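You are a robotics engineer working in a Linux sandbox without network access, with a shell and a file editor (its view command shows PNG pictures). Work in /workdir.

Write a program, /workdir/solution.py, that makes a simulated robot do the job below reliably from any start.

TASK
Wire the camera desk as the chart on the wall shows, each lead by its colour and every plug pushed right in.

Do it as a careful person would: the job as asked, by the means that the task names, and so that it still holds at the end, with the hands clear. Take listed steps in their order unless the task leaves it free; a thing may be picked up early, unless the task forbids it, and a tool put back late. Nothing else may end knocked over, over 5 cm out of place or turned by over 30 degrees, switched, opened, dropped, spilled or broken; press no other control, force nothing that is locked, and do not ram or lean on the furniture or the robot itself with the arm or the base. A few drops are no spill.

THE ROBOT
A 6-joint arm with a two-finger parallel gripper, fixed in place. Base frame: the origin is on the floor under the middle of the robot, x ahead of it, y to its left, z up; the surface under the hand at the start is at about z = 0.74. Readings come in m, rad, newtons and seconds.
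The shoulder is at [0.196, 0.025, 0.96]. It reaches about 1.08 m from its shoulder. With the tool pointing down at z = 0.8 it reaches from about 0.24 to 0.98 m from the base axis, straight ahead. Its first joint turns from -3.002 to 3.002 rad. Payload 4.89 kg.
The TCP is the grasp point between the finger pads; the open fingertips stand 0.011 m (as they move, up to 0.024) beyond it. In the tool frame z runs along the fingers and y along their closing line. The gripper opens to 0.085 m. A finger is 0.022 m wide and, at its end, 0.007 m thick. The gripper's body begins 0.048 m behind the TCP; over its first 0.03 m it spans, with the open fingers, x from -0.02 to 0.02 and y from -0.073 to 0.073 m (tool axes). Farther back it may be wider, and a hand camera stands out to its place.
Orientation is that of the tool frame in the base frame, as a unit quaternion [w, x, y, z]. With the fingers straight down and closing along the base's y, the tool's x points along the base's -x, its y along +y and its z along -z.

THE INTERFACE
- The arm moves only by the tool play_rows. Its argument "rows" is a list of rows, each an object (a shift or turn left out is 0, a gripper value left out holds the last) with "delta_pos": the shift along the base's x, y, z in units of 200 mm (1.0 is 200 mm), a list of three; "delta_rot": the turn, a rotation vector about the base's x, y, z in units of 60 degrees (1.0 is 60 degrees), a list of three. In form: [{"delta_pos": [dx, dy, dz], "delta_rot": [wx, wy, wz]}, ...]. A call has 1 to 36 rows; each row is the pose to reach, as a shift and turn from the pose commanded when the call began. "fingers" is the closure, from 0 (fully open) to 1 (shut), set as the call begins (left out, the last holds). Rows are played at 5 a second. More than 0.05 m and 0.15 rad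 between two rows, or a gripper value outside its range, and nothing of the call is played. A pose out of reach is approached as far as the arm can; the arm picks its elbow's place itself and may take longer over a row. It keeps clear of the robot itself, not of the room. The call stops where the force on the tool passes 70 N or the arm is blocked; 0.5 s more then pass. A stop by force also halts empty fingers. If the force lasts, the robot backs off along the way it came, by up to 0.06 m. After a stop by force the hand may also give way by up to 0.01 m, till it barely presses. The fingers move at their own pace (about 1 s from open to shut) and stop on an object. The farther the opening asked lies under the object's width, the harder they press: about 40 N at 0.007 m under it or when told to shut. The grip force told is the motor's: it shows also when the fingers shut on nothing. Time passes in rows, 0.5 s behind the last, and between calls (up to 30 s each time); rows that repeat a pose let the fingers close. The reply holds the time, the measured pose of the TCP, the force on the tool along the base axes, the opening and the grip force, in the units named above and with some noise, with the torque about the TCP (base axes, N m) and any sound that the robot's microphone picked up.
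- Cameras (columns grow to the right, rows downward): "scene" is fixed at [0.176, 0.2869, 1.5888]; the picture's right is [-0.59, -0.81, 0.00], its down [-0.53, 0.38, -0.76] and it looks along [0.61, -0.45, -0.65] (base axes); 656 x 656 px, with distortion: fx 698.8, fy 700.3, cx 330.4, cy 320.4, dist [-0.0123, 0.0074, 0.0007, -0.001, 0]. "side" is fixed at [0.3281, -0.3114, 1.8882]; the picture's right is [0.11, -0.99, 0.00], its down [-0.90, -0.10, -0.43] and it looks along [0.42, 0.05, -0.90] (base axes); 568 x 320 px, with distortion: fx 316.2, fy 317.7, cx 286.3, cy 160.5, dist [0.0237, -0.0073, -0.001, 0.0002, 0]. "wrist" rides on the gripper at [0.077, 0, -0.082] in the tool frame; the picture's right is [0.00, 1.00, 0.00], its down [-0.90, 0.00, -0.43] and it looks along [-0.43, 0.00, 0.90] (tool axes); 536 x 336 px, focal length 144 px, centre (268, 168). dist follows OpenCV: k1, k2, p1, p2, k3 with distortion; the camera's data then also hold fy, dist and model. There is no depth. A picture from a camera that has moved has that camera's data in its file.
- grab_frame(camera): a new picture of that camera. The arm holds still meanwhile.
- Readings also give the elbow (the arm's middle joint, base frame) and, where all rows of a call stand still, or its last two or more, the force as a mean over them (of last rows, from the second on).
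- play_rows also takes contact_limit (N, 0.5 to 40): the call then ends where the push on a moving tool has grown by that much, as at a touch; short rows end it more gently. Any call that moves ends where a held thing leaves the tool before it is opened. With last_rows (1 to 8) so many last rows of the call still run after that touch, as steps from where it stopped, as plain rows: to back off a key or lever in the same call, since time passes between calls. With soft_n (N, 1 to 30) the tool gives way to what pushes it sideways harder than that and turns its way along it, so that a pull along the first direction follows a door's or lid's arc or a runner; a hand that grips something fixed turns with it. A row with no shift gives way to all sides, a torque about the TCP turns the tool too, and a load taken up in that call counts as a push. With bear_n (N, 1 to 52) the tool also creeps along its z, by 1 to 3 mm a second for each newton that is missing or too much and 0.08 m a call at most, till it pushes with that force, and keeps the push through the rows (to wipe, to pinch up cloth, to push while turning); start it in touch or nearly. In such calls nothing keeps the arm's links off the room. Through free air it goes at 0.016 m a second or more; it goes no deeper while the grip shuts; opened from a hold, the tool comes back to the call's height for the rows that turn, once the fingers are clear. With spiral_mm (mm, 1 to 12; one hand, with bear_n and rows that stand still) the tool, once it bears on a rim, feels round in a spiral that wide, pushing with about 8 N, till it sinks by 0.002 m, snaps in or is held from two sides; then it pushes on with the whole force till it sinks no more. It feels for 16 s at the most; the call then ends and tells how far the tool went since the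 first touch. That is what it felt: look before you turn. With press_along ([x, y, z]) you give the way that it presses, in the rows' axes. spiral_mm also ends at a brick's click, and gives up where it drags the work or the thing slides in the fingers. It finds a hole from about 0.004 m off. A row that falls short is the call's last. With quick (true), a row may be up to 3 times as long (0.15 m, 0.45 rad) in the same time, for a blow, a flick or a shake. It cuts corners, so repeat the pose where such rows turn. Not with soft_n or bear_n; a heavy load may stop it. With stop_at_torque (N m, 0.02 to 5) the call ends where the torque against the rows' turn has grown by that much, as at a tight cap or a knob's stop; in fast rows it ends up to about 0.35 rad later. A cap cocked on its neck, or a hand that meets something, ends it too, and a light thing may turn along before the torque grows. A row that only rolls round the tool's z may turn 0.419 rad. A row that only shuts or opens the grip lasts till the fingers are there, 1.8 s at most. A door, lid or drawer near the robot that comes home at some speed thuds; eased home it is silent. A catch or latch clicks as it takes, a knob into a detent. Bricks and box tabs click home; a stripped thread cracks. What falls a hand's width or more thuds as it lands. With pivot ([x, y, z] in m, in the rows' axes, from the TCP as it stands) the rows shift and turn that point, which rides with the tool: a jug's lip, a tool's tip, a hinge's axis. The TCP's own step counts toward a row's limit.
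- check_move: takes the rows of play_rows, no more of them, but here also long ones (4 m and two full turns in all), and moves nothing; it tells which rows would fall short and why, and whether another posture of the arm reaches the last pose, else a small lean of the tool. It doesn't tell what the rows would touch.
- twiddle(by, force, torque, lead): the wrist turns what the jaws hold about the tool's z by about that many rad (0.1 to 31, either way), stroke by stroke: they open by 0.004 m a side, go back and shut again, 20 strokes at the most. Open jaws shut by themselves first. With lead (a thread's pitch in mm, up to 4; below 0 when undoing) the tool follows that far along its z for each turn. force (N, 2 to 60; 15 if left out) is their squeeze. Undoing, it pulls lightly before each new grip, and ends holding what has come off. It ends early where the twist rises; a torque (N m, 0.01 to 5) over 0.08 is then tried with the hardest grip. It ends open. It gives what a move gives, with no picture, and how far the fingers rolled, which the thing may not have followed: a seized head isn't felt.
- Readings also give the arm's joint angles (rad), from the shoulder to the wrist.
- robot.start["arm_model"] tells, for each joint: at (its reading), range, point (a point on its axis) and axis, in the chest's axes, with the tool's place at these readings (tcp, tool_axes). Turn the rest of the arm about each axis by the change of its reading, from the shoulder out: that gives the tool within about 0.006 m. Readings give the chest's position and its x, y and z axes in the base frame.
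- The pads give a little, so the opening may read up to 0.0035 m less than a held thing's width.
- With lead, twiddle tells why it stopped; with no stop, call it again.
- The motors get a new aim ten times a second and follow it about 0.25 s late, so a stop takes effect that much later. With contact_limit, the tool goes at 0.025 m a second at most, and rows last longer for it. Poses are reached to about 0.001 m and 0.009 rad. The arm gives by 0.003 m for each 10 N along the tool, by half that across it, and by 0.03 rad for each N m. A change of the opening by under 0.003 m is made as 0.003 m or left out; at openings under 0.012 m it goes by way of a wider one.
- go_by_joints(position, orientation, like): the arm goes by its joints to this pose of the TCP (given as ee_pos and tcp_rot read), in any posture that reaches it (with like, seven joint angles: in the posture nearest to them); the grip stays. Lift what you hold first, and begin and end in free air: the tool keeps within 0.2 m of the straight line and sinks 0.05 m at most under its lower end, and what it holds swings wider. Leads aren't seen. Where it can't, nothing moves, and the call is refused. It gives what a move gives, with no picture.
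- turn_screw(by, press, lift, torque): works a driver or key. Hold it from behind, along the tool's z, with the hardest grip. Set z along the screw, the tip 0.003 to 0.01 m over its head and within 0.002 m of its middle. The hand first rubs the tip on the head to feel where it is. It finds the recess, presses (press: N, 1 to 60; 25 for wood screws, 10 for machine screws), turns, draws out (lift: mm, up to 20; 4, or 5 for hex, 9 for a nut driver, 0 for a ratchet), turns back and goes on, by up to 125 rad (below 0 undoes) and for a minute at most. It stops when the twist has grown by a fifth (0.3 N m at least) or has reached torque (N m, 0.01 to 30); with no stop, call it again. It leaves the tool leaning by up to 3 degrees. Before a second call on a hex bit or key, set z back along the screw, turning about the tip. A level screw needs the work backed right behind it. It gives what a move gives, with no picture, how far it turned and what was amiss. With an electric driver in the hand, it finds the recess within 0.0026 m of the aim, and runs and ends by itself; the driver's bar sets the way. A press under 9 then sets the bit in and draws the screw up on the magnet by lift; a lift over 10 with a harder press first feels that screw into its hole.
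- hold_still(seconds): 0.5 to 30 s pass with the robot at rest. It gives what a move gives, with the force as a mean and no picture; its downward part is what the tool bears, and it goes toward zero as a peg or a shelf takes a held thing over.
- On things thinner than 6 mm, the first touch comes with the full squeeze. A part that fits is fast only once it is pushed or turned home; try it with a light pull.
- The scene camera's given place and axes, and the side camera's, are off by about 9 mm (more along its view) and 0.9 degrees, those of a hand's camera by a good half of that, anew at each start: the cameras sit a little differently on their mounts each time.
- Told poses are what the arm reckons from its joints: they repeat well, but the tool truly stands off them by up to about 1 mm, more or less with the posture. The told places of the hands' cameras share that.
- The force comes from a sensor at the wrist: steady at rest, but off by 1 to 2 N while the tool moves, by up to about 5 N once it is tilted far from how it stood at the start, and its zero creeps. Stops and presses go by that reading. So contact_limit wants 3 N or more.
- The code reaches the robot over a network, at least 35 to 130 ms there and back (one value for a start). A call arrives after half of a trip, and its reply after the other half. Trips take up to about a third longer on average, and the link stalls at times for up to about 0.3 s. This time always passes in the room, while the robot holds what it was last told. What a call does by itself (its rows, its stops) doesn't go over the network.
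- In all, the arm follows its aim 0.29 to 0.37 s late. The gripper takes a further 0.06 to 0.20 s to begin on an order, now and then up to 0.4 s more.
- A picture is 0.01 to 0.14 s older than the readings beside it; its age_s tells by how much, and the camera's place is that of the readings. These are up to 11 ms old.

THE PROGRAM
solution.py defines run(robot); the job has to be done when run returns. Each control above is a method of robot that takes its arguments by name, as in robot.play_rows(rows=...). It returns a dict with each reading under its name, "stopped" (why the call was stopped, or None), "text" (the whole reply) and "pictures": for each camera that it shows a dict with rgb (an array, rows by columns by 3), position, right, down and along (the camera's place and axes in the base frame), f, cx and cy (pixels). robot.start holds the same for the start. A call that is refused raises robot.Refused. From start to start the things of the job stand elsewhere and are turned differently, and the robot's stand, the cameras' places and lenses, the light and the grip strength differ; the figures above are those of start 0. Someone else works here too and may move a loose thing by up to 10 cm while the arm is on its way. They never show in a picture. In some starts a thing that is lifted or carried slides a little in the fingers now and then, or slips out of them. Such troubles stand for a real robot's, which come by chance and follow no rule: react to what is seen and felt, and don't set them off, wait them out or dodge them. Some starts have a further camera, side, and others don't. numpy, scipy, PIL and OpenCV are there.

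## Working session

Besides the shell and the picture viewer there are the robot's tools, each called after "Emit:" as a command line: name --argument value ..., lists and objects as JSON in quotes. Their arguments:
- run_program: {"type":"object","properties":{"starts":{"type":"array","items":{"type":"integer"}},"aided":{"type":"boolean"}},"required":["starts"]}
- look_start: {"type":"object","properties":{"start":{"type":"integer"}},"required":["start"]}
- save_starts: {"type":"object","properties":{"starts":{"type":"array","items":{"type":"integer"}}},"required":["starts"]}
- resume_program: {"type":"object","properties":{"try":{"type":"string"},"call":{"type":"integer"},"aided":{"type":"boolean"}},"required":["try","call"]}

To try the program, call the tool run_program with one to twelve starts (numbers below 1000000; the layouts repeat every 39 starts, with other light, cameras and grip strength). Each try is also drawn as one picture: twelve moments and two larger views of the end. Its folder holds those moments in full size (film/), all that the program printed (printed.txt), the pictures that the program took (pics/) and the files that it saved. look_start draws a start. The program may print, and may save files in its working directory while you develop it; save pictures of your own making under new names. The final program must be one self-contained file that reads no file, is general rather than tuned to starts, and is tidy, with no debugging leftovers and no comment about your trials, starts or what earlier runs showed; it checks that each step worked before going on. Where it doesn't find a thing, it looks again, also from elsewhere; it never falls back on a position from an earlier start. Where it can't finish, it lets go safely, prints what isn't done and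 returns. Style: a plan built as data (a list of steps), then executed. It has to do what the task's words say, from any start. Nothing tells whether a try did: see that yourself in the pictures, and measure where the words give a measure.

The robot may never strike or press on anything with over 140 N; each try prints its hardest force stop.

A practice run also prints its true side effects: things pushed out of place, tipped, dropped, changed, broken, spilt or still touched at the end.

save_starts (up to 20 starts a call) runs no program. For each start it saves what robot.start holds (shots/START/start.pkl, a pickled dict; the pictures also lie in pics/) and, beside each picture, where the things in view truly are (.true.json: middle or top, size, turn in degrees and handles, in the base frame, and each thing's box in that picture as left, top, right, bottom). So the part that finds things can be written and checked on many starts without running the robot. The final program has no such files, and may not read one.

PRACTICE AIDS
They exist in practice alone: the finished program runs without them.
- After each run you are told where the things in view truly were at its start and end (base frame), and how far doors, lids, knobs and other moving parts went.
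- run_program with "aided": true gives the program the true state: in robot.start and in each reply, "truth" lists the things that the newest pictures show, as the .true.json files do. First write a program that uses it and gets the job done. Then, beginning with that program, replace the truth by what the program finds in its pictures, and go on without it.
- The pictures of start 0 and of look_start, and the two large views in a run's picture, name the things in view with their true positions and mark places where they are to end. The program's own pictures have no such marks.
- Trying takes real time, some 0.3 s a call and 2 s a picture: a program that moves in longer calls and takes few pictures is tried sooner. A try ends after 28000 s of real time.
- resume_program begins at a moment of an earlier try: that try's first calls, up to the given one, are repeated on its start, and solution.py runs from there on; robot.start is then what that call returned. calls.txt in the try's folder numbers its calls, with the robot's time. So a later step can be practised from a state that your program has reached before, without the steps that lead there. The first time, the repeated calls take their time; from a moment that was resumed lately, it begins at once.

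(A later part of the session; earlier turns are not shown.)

```bash
cd /workdir; cat dev/p3_leads.py dev/p4_arm.py
```

```text
# ---------------------------------------------------------------- seeing the leads

def colour_shares(rgb):
    """How much of each lead's colour the pixels hold: 1 for the colour itself, 0 for any grey."""
    tints = -np.diff(np.array(list(COLOURS.values()), np.float32), axis=1)
    tint = -np.diff(rgb.astype(np.float32), axis=-1)
    shares = np.zeros((len(tints),) + rgb.shape[:-1], np.float32)
    for k in range(len(tints)):
        pair = tint @ np.linalg.inv(tints[[k - 1, k]])
        between = (pair >= 0).all(-1)
        shares[k - 1] += pair[..., 0] * between
        shares[k] += pair[..., 1] * between
    return dict(zip(COLOURS, shares))


class HandView(View):
    """A picture of the hand camera, with the hand masked out and the leads' colours picked out."""

    def __init__(self, picture, mount, tool, hand):
        super().__init__(picture, mount)
        for part in hand:
            outline = cv2.convexHull(self.project(tool.out(part)).astype(np.float32))
            cv2.fillConvexPoly(self.free, np.round(outline).astype(np.int32), 0)
        rgb = cv2.GaussianBlur(self.rgb.astype(np.float32), (0, 0), 0.5)
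        bright = rgb.max(-1)
        self.shades = np.dstack([0.4 * rgb.mean(-1), np.diff(rgb, axis=-1)])
        self.purity = {name: share * (max(COLOURS[name]) + 15) / (bright + 15) for name, share in colour_shares(rgb).items()}
        # The desk mirrors a yellowish wall; that tint is taken off.
        yellow = self.purity["yellow"]
        others = np.max([image for name, image in self.purity.items() if name != "yellow"], 0)
        plain = cv2.erode(((others < 0.25) & (yellow < 0.65) & (bright > 60)).astype(np.float32), np.ones((3, 3)))
        tint = cv2.GaussianBlur(yellow * plain, (0, 0), 6) / (cv2.GaussianBlur(plain, (0, 0), 6) + 1e-3)
        self.purity["yellow"] = np.maximum(yellow - tint, 0) / (1 - tint)
        stack = np.array(list(self.purity.values()))
        self.labels = np.where(stack.max(0) > 0.3, stack.argmax(0) + 1, 0).astype(np.uint8)


def label_of(colour):
    return list(COLOURS).index(colour) + 1


def body_points(kind):
    """Points whose convex hull is the plug's coloured body, in the plug's frame."""
    if kind.round:
        angles = np.linspace(0, 2 * np.pi, 24, endpoint=False)
        rings = [(0, -0.001), (-0.001, 0), (0.001 - kind.length, 0), (-kind.length, -0.001)]
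        return np.array([[x, (kind.width / 2 + less) * np.cos(a), (kind.width / 2 + less) * np.sin(a)]
                         for x, less in rings for a in angles])
    bulges = np.array([way for way in np.ndindex(3, 3, 3) if any(way)], float)
    bulges *= ROUNDING / np.linalg.norm(bulges, axis=1, keepdims=True)
    corner = np.array([kind.length, kind.width, THICK]) / 2 - ROUNDING + bulges
    return np.concatenate([corner * (2 * np.array(side) - 1) for side in np.ndindex(2, 2, 2)]) - [kind.length / 2, 0, 0]


def nose_points(kind):
    """Points all through the plug's metal nose, in the plug's frame."""
    across = (-0.002, 0.0, 0.002) if kind.round else np.arange(-0.006, 0.007, 0.002)
    return np.array(list(product(np.arange(kind.nose, 0, -0.0025), across, (-0.001, 0.001))))


def outline_points(view, plug, kind):
    """Points along the body's outline in a view (in the plug's frame), with its outward normals."""
    body = body_points(kind)
    pixels = view.project(plug.out(body))
    order = cv2.convexHull(pixels.astype(np.float32), returnPoints=False).ravel()
    order = np.r_[order, order[0]]
    sides = np.diff(pixels[order], axis=0)
    marks = np.r_[0, np.cumsum(np.linalg.norm(sides, axis=1))]
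    stations = np.linspace(0, marks[-1], int(np.clip(marks[-1] / 1.5, 12, 90)), endpoint=False)
    points = np.stack([np.interp(stations, marks, body[order, k]) for k in range(3)], 1)
    normals = sides[np.searchsorted(marks, stations, "right") - 1] @ [[0, -1], [1, 0]]
    normals /= np.linalg.norm(normals, axis=1, keepdims=True)
    ring = BOOT_RADIUS * np.array([[0, np.cos(a), np.sin(a)] for a in np.arange(12) * np.pi / 6])
    boot = view.project(plug.out(np.r_[ring, 0.8 * ring - [BOOT, 0, 0]] - [kind.length, 0, 0]))
    boot = cv2.convexHull(boot.astype(np.float32))
    clear = np.array([cv2.pointPolygonTest(boot, tuple(pixel), False) < 0 for pixel in view.project(plug.out(points))])
    return points[clear], normals[clear]


def find_edges(view, colour, pixels, normals, reach):
    """How far along each normal the colour ends (NaN if nowhere), and whether that place is in sight."""

    def along(offsets, image, mode=cv2.INTER_LINEAR):
        return cv2.remap(image, (pixels[:, None] + offsets[..., None] * normals[:, None]).astype(np.float32), None, mode)

    def hidden(offsets):
        labels, free = (along(offsets, image, cv2.INTER_NEAREST) for image in (view.labels, view.free))
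        return ((free == 0) | ((labels != 0) & (labels != label_of(colour)))).any(1)

    offsets = np.arange(-reach, reach + 2.01, 0.25)
    purity = along(offsets, view.purity[colour])
    ends = (purity[:, :-1] >= 0.4) & (purity[:, 1:] < 0.4)
    edges = offsets[np.where(ends, abs(offsets[:-1]), np.inf).argmin(1)]
    # Each edge is moved till it lies halfway between the shades on its two sides.
    window = np.arange(-2, 2.01, 0.25)
    for _ in range(3):
        profile = along(edges[:, None] + window, view.shades)
        profile = profile - profile[:, -3:].mean(1, keepdims=True)
        contrast = profile[:, :3].mean(1, keepdims=True)
        filled = np.clip((profile * contrast).sum(-1) / ((contrast ** 2).sum(-1) + 1e-3), 0, 1)
        edges = edges + 0.25 * (filled.sum(1) - len(window) / 2)
    sound = ends.any(1) & (np.linalg.norm(contrast[:, 0], axis=1) > 12) & ~hidden(edges[:, None] + window)
    return np.where(sound, edges, np.nan), ~hidden(window)


def fit_plug(views, colour, guess, doubt, reaches=(0.008, 0.004, 0.002, 0.0015), ends_only=False):
    """The plug's frame (origin in its body's front face, x forward) and the share of its outline that fits.

    doubt is how far the guess may be off: three shifts and three turns, in its own axes.
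    ends_only leaves out the sides, whose colour the finger pads mirror.
    """
    kind = KINDS[colour]
    middle = np.array([-kind.length / 2, 0, 0])

    def placed(x):
        swing = turn(x[3:6] * doubt[3:])
        return guess.carry(Frame(x[:3] * doubt[:3] + middle - swing @ middle, swing))

    def errors(x):
        plug = placed(x)
        misses = np.concatenate([(((view.project(plug.out(points)) - pixels) * normals).sum(1) + bleed * x[6]) / noise
                                 for view, points, normals, pixels, noise in marks])
        return np.r_[np.sign(misses) * np.sqrt(np.log1p(misses ** 2)), x]

    # The seventh unknown is how far the colour bleeds over the outline.
    x, doubt, bleed = np.zeros(7), np.asarray(doubt, float), 0.3 if len(views) > 1 else 0.01
    for reach in reaches:
        plug, marks, in_sight = placed(x), [], 0
        for view in views:
            depth = view.camera.into(plug.out(middle))[2]
            if not 0.05 < depth < 0.36:
                continue
            scale = view.focal[0] / depth
            points, normals = outline_points(view, plug, kind)
            if ends_only:
                points, normals = (values[abs(normals[:, 1]) > 0.55] for values in (points, normals))
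            if not len(points):
                continue
            pixels = view.project(plug.out(points))
            edges, seen = find_edges(view, colour, pixels, normals, np.ceil(reach * scale + 0.5))
            found = np.isfinite(edges)
            in_sight += (seen | found).sum()
            if found.any():
                pixels = pixels[found] + normals[found] * edges[found, None]
                marks.append((view, points[found], normals[found], pixels, max(0.5, reach * scale / 3)))
        if not marks:
            return guess, 0.0
        x = least_squares(errors, x, max_nfev=12).x
    fitting = (abs(errors(x)[:-7]) < 1.15).sum()
    return placed(x), fitting / (in_sight + 2)


class Desk:
    """The leads in space: the small cells in front of the units that every view shows in one colour."""

    CELL = 0.0025

    def __init__(self, views, units, low_y, high_y):
        self.views = views
        self.units = units
        self.found = {}
        xs, ys, zs = (np.arange(low, high, self.CELL) for low, high in ((-0.42, -0.001), (low_y, high_y), (0.00125, 0.06)))
        self.grid = np.stack([self.agreed_labels(units.out(level_grid(xs, ys, z))) for z in zs], -1)
        i, j, k = np.nonzero(self.grid)
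        self.points, self.labels = units.out(np.c_[xs[i], ys[j], zs[k]]), self.grid[i, j, k]

    def agreed_labels(self, cells):
        """For a 2-D grid of cells, the colour on which the views agree, or 0."""
        votes = np.zeros((len(COLOURS) + 1,) + cells.shape[:2], np.int8)
        for view in self.views:
            labels, seen = view.sample(cells, view.labels, cv2.INTER_NEAREST)
            seen &= ((cells - view.camera.origin) ** 2).sum(-1) < 0.42 ** 2
            for label, count in enumerate(votes):
                count += seen & (labels == label)
        most, total = votes.max(0), votes.sum(0)
        filled = (votes[0] <= total // 9) & (most >= 3) & (2 * most >= total)
        return np.where(filled, votes.argmax(0), 0).astype(np.uint8)

    def lumps(self, colour):
        """Rough frames of the thick places of a lead, the thickest first."""
        kind, own = KINDS[colour], self.grid == label_of(colour)
        mass = gaussian_filter(own.astype(np.float32), 2.0, mode="constant")[own]
        points = self.points[self.labels == label_of(colour)]
        for _ in range(4):
            if not len(points) or mass.max() < 0.3:
                return
            offsets = points - points[mass.argmax()]
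            thick = points[(np.linalg.norm(offsets, axis=1) < 0.028) & (mass > 0.6 * mass.max())]
            middle = thick.mean(0)
            along = np.linalg.eigh((thick - middle)[:, :2].T @ (thick - middle)[:, :2])[1][:, 1]
            axes = turn_z(np.arctan2(along[1], along[0]))
            lump = Frame(middle + axes[:, 0] * kind.length / 2, axes)
            yield lump
            rest = (abs(lump.into(points) + [kind.length / 2, 0, 0]) > [0.028, 0.015, 0.03]).any(1)
            points, mass = points[rest], mass[rest]

    def shows(self, colour, points):
        """In what share of their sightings the points have that colour."""
        sightings = [view.sample(points[None], view.labels, cv2.INTER_NEAREST) for view in self.views]
        labels = np.concatenate([labels[seen] for labels, seen in sightings])
        return (labels == label_of(colour)).sum() / max(len(labels), 1)

    def plugs(self, colour):
        """The frames of a lead's plugs, as far as they are seen."""
        if colour in self.found:
            return self.found[colour]
        kind, found = KINDS[colour], self.found.setdefault(colour, [])
        doubt = [0.006, 0.006, 0.006, 0.01 if kind.round else 0.3, 0.3, 0.3]
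        stub = np.array([[0.009, 0, 0], [0.012, 0, 0], [0.015, 0, 0]])
        for lump in self.lumps(colour):
            # Each end is tried as the front; the boot is at the back.
            ways = [lump, lump.carry(Frame(np.array([-kind.length, 0, 0]), turn_z(np.pi)))]
            fits = [fit_plug(self.views, colour, way, doubt) for way in ways]
            boots = [self.shows(colour, plug.out(-stub - [kind.length, 0, 0])) - self.shows(colour, plug.out(stub)) for plug, _ in fits]
            plug, fit = max(zip(fits, boots), key=lambda both: both[0][1] + 0.5 * both[1])[0]
            DEBUG('plug', colour=colour, at=self.units.into(plug.origin), fit=fit, stub=(np.round(boots, 2), [round(float(f), 2) for _, f in fits]))
            if fit > 0.6 and all(np.linalg.norm(plug.origin - other.origin) > 0.012 for other in found):
                found.append(plug)
            if len(found) == 2:
                break
        return found

    def trace(self, colour, plug):
        """Points 0.008 apart along a lead, from a plug's front some way down its cable."""
        own = self.points[self.labels == label_of(colour)]
        path = [plug.out([-0.008 * k, 0, 0]) for k in range(6)]
        way = -plug.axes[:, 0]
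        while len(path) < 36:
            offsets = own - path[-1]
            reach = np.linalg.norm(offsets, axis=1)
            ahead = (reach > 0.006) & (reach < 0.05) & (offsets @ way > 0.75 * reach)
            if not ahead.any():
                break
            # Where the cable is hidden, the path heads for the nearest part that shows again.
            way = offsets[ahead & (reach < reach[ahead].min() + 0.008)].mean(0)
            way /= np.linalg.norm(way)
            path.append(path[-1] + 0.008 * way)

    def lies_by(self, colour, plug):
        """Whether a lead lies over a plug or close beside it."""
        own = self.points[self.labels == label_of(colour)]
        return (np.linalg.norm((own - plug.out([-0.018, 0, 0])) * [1, 1, 0.5], axis=1) < 0.026).sum() > 3

    def obstacles(self, colour, path):
        """All points but those of the stretch of lead along the path, with the bare noses of the plugs near it."""
        offsets = (self.points[:, None] - path) * [1, 1, 0.6]
        girth = np.where(np.arange(len(path)) < 6, KINDS[colour].width / 2 + 0.007, 0.009)
        own = (self.labels == label_of(colour)) & (np.linalg.norm(offsets, axis=2) < girth).any(1)
        near = np.linalg.norm(self.points - path[2], axis=1) < 0.08
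        noses = [plug.out(nose_points(KINDS[other])) for other in COLOURS if (near & ~own & (self.labels == label_of(other))).sum() > 30
                 for plug in self.plugs(other) if np.linalg.norm(plug.origin - path[0]) > 0.006]
        return np.concatenate([self.points[~own]] + noses)


# ---------------------------------------------------------------- reading the chart

def chart_colours(view, units):
    """The colours of the chart's bars from top to bottom, or None if they are not all seen."""
    step = 0.002
    y, z = np.meshgrid(np.arange(0.6, -0.3, -step), np.arange(0.65, 0.11, -step))
    wall, seen = view.sample(units.out(np.stack([np.full_like(y, 0.17), y, z], -1)))
    paper = cv2.medianBlur(wall, 21).astype(np.float32)
    wall = wall / (paper + 1) * 220 * seen[..., None]
    bars = []
    for colour, share in colour_shares(wall).items():
        line = cv2.blur(np.minimum(share, 0.5), (35, 3))
        strength = line - np.maximum(np.roll(line, 6, 0), np.roll(line, -6, 0))
        strength = cv2.blur(strength, (25, 1))
        row, column = np.unravel_index(strength.argmax(), strength.shape)
        bars.append((row, column, strength.max(), colour))
    rows, columns, strengths, colours = zip(*sorted(bars))
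    gaps = np.diff(rows)
    DEBUG('chart', gaps=list(gaps), columns=np.ptp(columns), strengths=[round(float(s), 2) for s in strengths])
    stacked = np.ptp(columns) * step < 0.07 and gaps.min() * step > 0.02 and gaps.max() < 1.4 * gaps.min()
    return list(colours) if stacked and min(strengths) > 0.08 else None


# ---------------------------------------------------------------- the arm

def tool_frame(reply):
    w, x, y, z = reply["tcp_rot"]
    return Frame(np.array(reply["ee_pos"], float), Rotation.from_quat([x, y, z, w]).as_matrix())


class Linkage:
    """The arm's joints, to tell whether a pose is within easy reach."""

    def __init__(self, start):
        model = start["arm_model"]
        self.rest, self.points, self.axes = (np.array(model[key]) for key in ("at", "point", "axis"))
        self.chest = Frame(np.array(start["chest position"]), np.array(start["chest axes"]).T)
        self.tool = Frame(np.array(model["tcp"]), np.array(model["tool_axes"]).T)

    def reaches(self, pose, bend=0.4):
        """Whether the tool gets there with the elbow still bent by that much."""
        angles = self.rest.copy()
        for _ in range(40):
            link, points, axes = self.chest, [], []
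            for point, axis, angle in zip(self.points, self.axes, angles - self.rest):
                points.append(link.out(point))
                axes.append(link.axes @ axis)
                swing = turn(axis * angle)
                link = link.carry(Frame(point - swing @ point, swing))
            tool = link.carry(self.tool)
            miss = np.r_[pose.origin - tool.origin, rotvec(pose.axes @ tool.axes.T)]
            if np.linalg.norm(miss) < 1e-4:
                return bend < angles[3] < 2.7
            jacobian = np.c_[np.cross(axes, tool.origin - np.array(points)), axes].T
            change = jacobian.T @ np.linalg.solve(jacobian @ jacobian.T + 1e-4 * np.eye(6), miss)
            angles += change * min(1.0, 0.3 / abs(change).max())
        return False


class Arm:
    """Straight moves to given poses, and the pictures of the hand camera."""

    def __init__(self, robot):
        self.robot = robot
        self.reply = robot.start
        self.aim = tool_frame(robot.start)
        self.mount = np.zeros(6)
        self.reaches = Linkage(robot.start).reaches

    @property
    def tool(self):
        return tool_frame(self.reply)

    @property
    def gap(self):
        return self.reply["finger_gap"]

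    @property
    def heard_snap(self):
        return "snap" in self.reply["text"]

    def rows_to(self, goals, step, rest):
        rows, last = [], self.aim
        for goal in goals:
            shift, swing = goal.origin - last.origin, rotvec(goal.axes @ last.axes.T)
            count = int(max(np.ceil(np.linalg.norm(shift) / step), np.ceil(np.linalg.norm(swing) / 0.12), 1))
            rows += [Frame(last.origin + shift * k / count, turn(swing * k / count) @ last.axes) for k in range(1, count + 1)]
            last = goal
        return rows + [last] * rest

    def play(self, poses, **options):
        rows = [{"delta_pos": ((pose.origin - self.aim.origin) / 0.2).tolist(),
                 "delta_rot": (rotvec(pose.axes @ self.aim.axes.T) / (np.pi / 3)).tolist()} for pose in poses]
        try:
            self.reply = self.robot.play_rows(rows=rows, **options)
        except self.robot.Refused as refusal:
            raise Trouble(f"a move was refused: {refusal}") from refusal
        DEBUG('play', arm=self, goal=poses[-1], options=options)
        self.aim = self.tool if self.reply["stopped"] else poses[-1]
        return self.reply["stopped"]

    def move(self, *goals, step=0.04, rest=1, gap=None, **options):
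        """Go through the goals in turn; tells why the arm stopped short, if it did."""
        if gap is not None:
            options["fingers"] = float(np.clip(1 - gap / 0.0855, 0, 1))
        poses = self.rows_to(goals, step, rest)
        for first in range(0, len(poses), 36):
            stopped = self.play(poses[first:first + 36], **options)
            if stopped:
                return stopped
        return None

    def feel(self, *goals, limit=8, step=0.005):
        """Move slowly and stop at a touch."""
        return self.move(*goals, step=step, contact_limit=limit)

    def travel(self, *goals, gap=None):
        """Move through free air."""
        self.aim = self.tool
        if self.move(*goals, gap=gap):
            raise Trouble("the arm was stopped on its way")

    def settle(self, goal):
        """Take out the small error that a move leaves."""
        self.aim = self.tool
        self.move(goal)

    def grip(self, gap):
        self.move(self.aim, gap=gap, rest=0)

    def look(self, mask_hand=True):
        reply = self.robot.grab_frame(camera="wrist")
        DEBUG('look', arm=self, reply=reply)
        return HandView(reply["pictures"]["wrist"], self.mount, self.tool, hand_parts(self.gap) if mask_hand else [])
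```

```bash
cd /workdir; cat dev/p5_plan.py; cat dev/dbg.py
```

```text
# ---------------------------------------------------------------- choosing a grip

@dataclass
class Grip:
    """Where the tool goes to take hold, and how far the fingers are open on the way."""
    tool: Frame
    opening: float

    def among(self, grips):
        return any(abs(self.opening - grip.opening) < 0.001 and np.linalg.norm(self.tool.origin - grip.tool.origin) < 0.0025
                   for grip in grips)


def grip_pose(spot, lean, height):
    """The tool with its fingertips across the spot's x axis, their lowest corner that far under the spot."""
    axes = tool_axes(0.0, lean)
    tips = np.array([0.0, 0.0, FINGER / 2 * np.sin(lean) - height])
    return spot.carry(Frame(tips - axes[:, 2] * TIP, axes))


def backed_off(tool, level):
    """The tool drawn back along its fingers till the TCP is at that level."""
    return tool.shifted(tool.axes[:, 2] * min(level - tool.origin[2], 0.1) / tool.axes[2, 2])


def hand_cloud(gap):
    """Points all over the hand and its camera, in the tool's frame."""
    pieces = hand_parts(gap) + [CAMERA_BOX]
    return np.concatenate([(share * piece[:, None] + (1 - share) * piece).reshape(-1, 3)
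                           for piece in pieces for share in (0.25, 0.5)])


def hits_units(units, grip):
    points = units.into(grip.tool.out(hand_cloud(grip.opening)))
    return ((points[:, 0] > -0.003) & (points[:, 2] < KEYS_Z + 0.008)).any()


def meets_seated(units, obstacles, grip):
    """How many points of plugs that stand out of their ports the hand would meet."""
    places = units.into(obstacles)
    x, y, z = grip.tool.into(obstacles[(places[:, 0] > -0.04) & (places[:, 2] > 0.028)]).T
    girth = np.interp(TIP - z, [0, 0.018, 0.036, 0.05], [0.008, 0.014, 0.016, 0.036])
    return ((abs(x) < 0.016) & (abs(y) < grip.opening / 2 + girth) & (z < TIP)).sum()


def in_the_way(units, obstacles, grip):
    """How many points lie under or between the fingers, or would stop the hand."""
    x, y, z = grip.tool.into(obstacles).T
    under = (abs(x) < FINGER / 2 + 0.001) & (abs(y) < grip.opening / 2 + 0.0075) & (z < TIP + 0.002)
    return under.sum() + meets_seated(units, obstacles, grip)


def covering(obstacles, plug, kind, lean):
    """How many points lie over a plug, in the way of its lift."""
    x, y, z = plug.into(obstacles).T
    x = x + z * np.tan(lean)
    return ((z > 0.002) & (abs(y) < kind.width / 2) & (x > -kind.length) & (x < kind.nose + 0.002)).sum()


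def plan_grasp(desk, arm, colour, plug, seat, tolerated, missed):
    """The best grip on a plug that also brings it to its seat, or None.

    So many points are tolerated in its way; missed holds grips that have failed.
    """
    kind, units = KINDS[colour], desk.units
    if abs(wrap(plug.heading - units.heading)) > MOST_TURN or abs(plug.pitch) > 0.42 or abs(plug.roll) > 0.55:
        return None
    obstacles = desk.obstacles(colour, desk.trace(colour, plug))
    obstacles = obstacles[np.linalg.norm(obstacles - plug.origin, axis=1) < 0.12]
    # The fingers roll with a plug that lies tipped, as they would not square it up.
    roll = np.clip(plug.roll, -0.35, 0.35) if abs(plug.roll) > 0.08 else 0.0
    axes = turn_z(np.arctan2(-plug.axes[0, 1], plug.axes[1, 1])) @ turn([roll, 0, 0])
    options = []
    for lean in np.radians([15, 20, 25, 30, 35, 40, 45]):
        for back, room in product((0.018, 0.015, 0.022), (0.013, 0.007)):
            spot = Frame(plug.out([-back, 0, 0]), axes)
            floor = units.origin[2] + 0.0015 + ((kind.width + room) / 2 + 0.006) * abs(np.sin(roll))
            grip = Grip(grip_pose(spot, lean, min(THICK / 2, spot.origin[2] - floor)), kind.width + room)
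            home = Grip(seat.carry(plug.relate(grip.tool)), grip.opening)
            count = in_the_way(units, obstacles, grip) + covering(obstacles, plug, kind, lean)
            if count <= tolerated and not (hits_units(units, grip) or hits_units(units, home) or grip.among(missed)):
                options.append((count + 10 * lean + 200 * (abs(back - 0.018) - room), grip, home))
    options.sort(key=lambda option: option[0])
    return next((grip for _, grip, home in options if arm.reaches(grip.tool) and arm.reaches(home.tool)), None)


def trailed(path, shift):
    """Where the points of a path end up when its last one is dragged by the shift."""
    path = path.copy()
    for _ in range(10):
        path[-1] += shift / 10
        for k in range(len(path) - 2, -1, -1):
            link = path[k] - path[k + 1]
            path[k] = path[k + 1] + 0.008 * link / np.linalg.norm(link)
    return path


@dataclass
class Tug:
    """A grip on a plug's body or on its cable, and where the tool drags it."""
    grip: Grip
    width: float
    spot: np.ndarray
    end: Grip


def tug_grips(desk, arm, colour, path, obstacles, tolerated, missed):
    """The grips on a plug's body or its cable: index on the path, width, grip and the points in its way."""
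    units = desk.units
    for k in list(range(5)) + list(range(7, len(path) - 1, 2)):
        along = path[max(k - 1, 0)] - path[k + 1]
        heading = units.heading + wrap(2 * (np.arctan2(along[1], along[0]) - units.heading)) / 2
        width, floor = (KINDS[colour].width, 0.0015) if k < 5 else (2 * CABLE_RADIUS, -0.0025)
        height = min(THICK / 2 - min(floor, 0), path[k, 2] - units.origin[2] - floor)
        for lean, room in product(np.radians([0, 10, 20, 30]), (0.012, 0.007)):
            grip = Grip(grip_pose(Frame(path[k], turn_z(heading)), lean, height), width + room)
            count = in_the_way(units, obstacles, grip)
            if count <= tolerated and not (hits_units(units, grip) or grip.among(missed)) and arm.reaches(grip.tool):
                yield k, width, grip, count
                if count <= 2:
                    break


def plan_tug(desk, arm, colour, plug, anchor, coming, tolerated, missed, tried):
    """The tug after which a plug most likely lies free, or None.

    anchor is where the lead's other end is plugged in, if it is; coming holds points (x, y) where a lead is
    about to lie; tried holds the spots of earlier tugs.
    """
    units, kind, path = desk.units, KINDS[colour], desk.trace(colour, plug)
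    obstacles = desk.obstacles(colour, path)
    heights = obstacles[:, 2] - units.origin[2]
    anything, raised, soon = cKDTree(obstacles[:, :2]), cKDTree(obstacles[heights > 0.012, :2]), cKDTree(coming)
    turned = wrap(plug.heading - units.heading)
    options = []
    for k, width, grip, count in tug_grips(desk, arm, colour, path, obstacles, tolerated, missed):
        by_body = k < 5
        low = obstacles[(heights < 0.016) & (heights > (0.007 if by_body else 0)), :2] - path[2, :2]
        backward = np.arctan2(*(path[k + 1] - path[max(k - 1, 0)])[1::-1])
        swing = turn_z(-np.sign(turned) * np.clip(abs(turned) - 0.5, 0, 1.5) if by_body else 0.0)
        veers = np.radians(np.arange(-180, 180, 20) if by_body else np.arange(-60, 61, 20))
        for veer, distance in product(veers, (0.02, 0.035, 0.05, 0.075, 0.1, 0.13)):
            shift = turn_z(backward + veer)[:, 0] * distance
            end = path[k] + shift
            body = end + (path[:5] - path[k]) @ swing.T if by_body else trailed(path[:k + 1], shift)[:5]
            x, y, _ = units.into(np.r_[body, [end]]).T
            if x.min() < -0.34 or x.max() > -0.02 - kind.nose or y.min() < -0.48 or y.max() > 0.42:
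                continue
            if anchor is not None and np.linalg.norm(end - anchor) > CABLE + 0.02 - 0.008 * k:
                continue
            # A cable is stiff enough to push its plug, so it is only ever pulled away from that.
            if not by_body and np.linalg.norm(end - path[2]) < np.linalg.norm(path[k] - path[2]) + 0.012:
                continue
            room = min(anything.query(body[:, :2])[0].min(), soon.query(body[:, :2])[0].min() - 0.008, 0.032)
            track = path[k, :2] + np.linspace(0.012, distance, 8)[:, None] * shift[:2] / distance
            brushing = np.maximum(0.022 - raised.query(track)[0], 0).max()
            # What lies low in the plug's own track is pushed along with it.
            travel = (body[2] - path[2])[:2]
            ahead, aside = (low @ np.array([travel, travel[::-1] * [-1, 1]]).T / np.linalg.norm(travel)).T
            ploughed = ((ahead > 0.008) & (ahead < np.linalg.norm(travel) + 0.012) & (abs(aside) < 0.012)).sum() > 4
            skew = abs(wrap(np.arctan2(*(body[0] - body[4])[1::-1]) - units.heading))
            cost = 1000 * (2 * brushing - room) + 18 * ploughed + 8 * max(skew - 0.7, 0)
            # A short tug is best if it frees the plug; if none does, a long one at least changes how things lie.
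            cost += 30 * distance if room > 0.018 else 20 - 150 * np.linalg.norm(travel)
            cost += 0.3 * count + (1.5 * abs(k - 2) if by_body else 2 + 0.4 * k + 1.5 * abs(veer))
            cost += 100 * (max(-0.2 - x.min(), 0) + max(y.max() - 0.33, 0) + max(-0.42 - y.min(), 0))
            cost += sum(6 for spot in tried if np.linalg.norm(spot - path[k]) < 0.012)
            tool = Frame(end + swing @ (grip.tool.origin - path[k]), swing @ grip.tool.axes)
            options.append((cost, Tug(grip, width, path[k], Grip(tool, width + (0.011 if by_body else 0.04)))))
    for _, tug in sorted(options, key=lambda option: option[0])[:200]:
        if not hits_units(units, tug.end) and not meets_seated(units, obstacles, tug.end) and arm.reaches(tug.end.tool):
            return tug
    return None


# ---------------------------------------------------------------- the order of the plugs

def lead_course(left, right):
    """Points (x, y) along a lead between two plugs: their bodies and a cable that bends as little as it can."""
    share = np.linspace(0, 1, 40)
    waves = np.sin(np.pi * np.arange(1, 6) * share[:, None])
    start, end = (plug.out([-FLAT.length - BOOT, 0, 0])[:2] for plug in (left, right))
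    steady = left.heading + np.pi + share * (np.pi + right.heading - left.heading)

    def cable(x):
        headings = steady + waves @ x
        return headings, start + np.cumsum(np.c_[np.cos(headings), np.sin(headings)], 0) * CABLE / len(share)

    def errors(x):
        headings, points = cable(x)
        return np.r_[np.diff(headings), 100 * (points[-1] - end)]

    bodies = [plug.out([[-0.01 * k, 0, 0] for k in range(5)])[:, :2] for plug in (left, right)]
    return np.r_[bodies[0], cable(least_squares(errors, np.zeros(5)).x)[1], bodies[1][::-1]]


def hindrance(course, plug):
    """From 0 to 1: how surely a lead on that course keeps the fingers off a plug."""
    held = plug.out([[-0.008, 0, 0], [-0.018, 0, 0], [-0.03, 0, 0]])[:, :2]
    return np.clip((0.04 - np.linalg.norm(course[:, None] - held, axis=2).min()) / 0.025, 0, 1)


def lie_together(plug, other):
    """Whether two plugs lie too close for a finger to go between them."""
    spine = [[0.008 - 0.008 * k, 0, 0] for k in range(7)]
    return np.linalg.norm(plug.out(spine)[:, None] - other.out(spine), axis=2).min() < 0.03


def course_with(lying, lead, seated):
    """The course of a lead, given by its two ports, with the ends that are in seated plugged in."""
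    return lead_course(*(Frame(np.array([0.0, PORTS[port][0], PORT_Z]), np.eye(3)) if port in seated else lying[port]
                         for port in lead))


def best_orders(lying, filled, blocking):
    """For each empty port, the best order of filling that begins with it, as (cost, ports).

    The cost tells how much the plugs get covered and the leads wound together. lying holds for each
    empty port the frame of its plug, in the units' frame; blocking holds what has been seen to keep the
    fingers off a plug, as (port, lead, the lead's seated ends).
    """
    lead_of = {port: lead for lead in CHART_ROWS for port in lead}
    course_of = cache(lambda lead, seated: course_with(lying, lead, seated))

    @cache
    def covering_cost(port, lead, seated):
        course = course_of(lead, seated)
        if port in lead:
            course = course[:20] if port == lead[1] else course[-20:]
        by_panel = np.clip(1 + lying[port].origin[0] / 0.12, 0, 1)
        cost = hindrance(course, lying[port]) * ((1 + 2 * by_panel) if seated else 0.7)
        return max(cost, 2.0) if (port, lead, seated) in blocking else cost

    def winds(port, other):
        """Whether a plug is carried over a lead that has to cross back over it."""
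        y, other_y = lying[port].origin[1], lying[other].origin[1]
        side = np.sign(y - other_y)
        return side * (PORTS[port][0] - PORTS[other][0]) > 0 > side * (PORTS[port][0] - other_y)

    @cache
    def orders(empty):
        found = {}
        for rank, port in enumerate(empty):
            cost = sum(covering_cost(port, lead, frozenset(lead) - set(empty)) for lead in CHART_ROWS)
            cost += 0.01 * rank + sum(1.5 for other in empty if other not in lead_of[port] and winds(port, other))
            later_cost, later = min(orders(empty[:rank] + empty[rank + 1:]).values(), default=(0.0, []))
            found[port] = (cost + later_cost, [port] + later)
        return found

    return orders(tuple(port for port in lead_of if port not in filled))


import pickle as _pk, time as _tm
_DBG = open('debug.txt', 'w')
_KNOWN = ('clock', 'ee_pos', 'tcp_rot', 'ft_force', 'wrist_torque', 'finger_gap', 'finger_force', 'joint angles', 'elbow', 'chest position', 'chest axes', "joints allow a turn about the tool's z of")
_LOOKS = []; _ST = dict(desk=0, U=None, n=dict(tug=0, TROUBLE=0, search=0, slid=0))
def SAY(*a):
    np.set_printoptions(suppress=True, linewidth=200)
    print(*a, file=_DBG, flush=True)
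def _mm(v): return (np.asarray(v) * 1000).round(1)
def _true(colour, near):
    ts = [t for t in (_LOOKS[-1] or []) if t['name'] == colour + ' plug']
    if not ts: return None, None
    t = min(ts, key=lambda t: np.linalg.norm(np.array(t['centre']) - near))
    R = turn_z(np.radians(t['yaw'] + 90)) @ turn([0, -np.radians(t['tilt'] - 90), 0])
    return Frame(np.array(t['centre']) + R[:, 0] * (0.084 - t['size'][2]) / 2, R), t
def DEBUG(kind, **k):
    U = _ST['U']
    if kind == 'fit':
        SAY('mount', _mm(k['mount']), 'units', k['units'].origin.round(4), np.degrees(k['units'].heading).round(2), k['counts'])
    elif kind == 'rack':
        j = k['job']; _ST['U'] = j.units
        _pk.dump((j.units.origin, j.units.axes, j.ports, j.arm.mount), open('rack.pkl', 'wb'))
    elif kind == 'play':
        a = k['arm']; r = a.reply
        o = ' '.join(f"{x[:3]}={y:.2f}" for x, y in k['options'].items())
        at = a.tool.origin if U is None else U.into(a.tool.origin)
        SAY(f"    t{r['clock']} at", _mm(at), 'err', _mm(a.tool.origin - k['goal'].origin), (rotvec(a.tool.axes @ k['goal'].axes.T) * 1000).round(0), 'F', r['ft_force'], 'gap', r['finger_gap'], o,
              [l.replace("the force on the tool changed by as much as was asked; the commanded pose now lies on the row's line, as far along as the tool got", 'TOUCH') for l in r['text'].split('\n') if l.split(':')[0] not in _KNOWN] or '')
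    elif kind == 'look':
        a = k['arm']
        rec = dict(picture=k['reply']['pictures']['wrist'], truth=k['reply'].get('truth'), tool=(a.tool.origin, a.tool.axes), gap=a.gap, mount=a.mount, clock=a.reply['clock'])
        with open('looks.pkl', 'ab') as f: _pk.dump(rec, f)
        _LOOKS.append(rec['truth']); a.robot_look = len(_LOOKS) - 1; SAY('    look', len(_LOOKS) - 1)
    elif kind == 'desk':
        d = k['desk']; _ST['desk'] += 1
        _pk.dump((d.points, d.labels), open(f"desk{_ST['desk']}.pkl", 'wb')); SAY('  desk', _ST['desk'], len(d.views), 'views, look', len(_LOOKS) - 1)
    elif kind == 'chart':
        SAY('    chart', k)
    elif kind == 'plug':
        SAY('   plug', k['colour'], _mm(k['at']), round(k['fit'], 2), k['stub'])
    elif kind == 'grasp':
        p, g = k['plug'], k['grip']; tp, t = _true(k['colour'], p.origin)
        SAY('GRASP', k['colour'], k['port'], _mm(U.into(p.origin)), 'h', round(np.degrees(wrap(p.heading - U.heading))), 'p', round(np.degrees(p.pitch), 1),
            *(() if tp is None else ('err', _mm(tp.into(p.origin)), 'tilt', t['tilt'])), 'BLOCKED' if g is None else f"lean {np.degrees(np.arccos(-g.tool.axes[2, 2])):.0f} open {g.opening:.3f}")
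    elif kind == 'in hand':
        a = k['arm']; h, s = k['held'], k['seen']; tp, t = _true(k['colour'], a.tool.out(h.origin))
        def d(f): r = h.relate(f); return f"{_mm(r.origin)} {np.degrees(r.pitch):.1f}"
        SAY('  hand seen', d(s), 'fit', round(k['fit'], 2), *(() if tp is None else ('true', d(a.tool.relate(tp)))))
    elif kind == 'at port':
        j = k['job']; seat = j.seat(k['port']); r = seat.relate(k['plug'])
        def d(r): return f"{_mm(r.origin)} {np.degrees(r.heading):.1f} {np.degrees(r.pitch):.1f}"
        tr = None
        for T in _LOOKS[::-1][:13]:
            _LOOKS.append(T); tp, t = _true(k['colour'], seat.origin); _LOOKS.pop()
            if tp is not None and np.linalg.norm(tp.origin - seat.origin) < 0.04: tr = seat.relate(tp); break
        _ST.setdefault('final', {})[k['port']] = tr
        SAY('   atport', k['port'], d(r), round(k['fit'], 2), k['touching'], *(() if tr is None else ('true', d(tr))))
    elif kind == 'end':
        F = _ST.get('final', {})
        bad = {p: None if r is None else (_mm(r.origin[0]), round(np.degrees(r.heading))) for p, r in F.items() if r is None or r.origin[0] < -0.0012 or abs(r.heading) > 0.07}
        print('END', _ST['n'], 'clock', k['job'].arm.reply['clock'], 'filled', len(k['job'].filled), 'bad', bad if k['job'].robot.start.get('truth') else '?')
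    else:
        if kind in _ST['n']: _ST['n'][kind] += 1
        SAY(' ', kind, *[f'{a}={_mm(b) if isinstance(b, np.ndarray) else round(b, 4) if isinstance(b, float) else b}' for a, b in k.items()])
```

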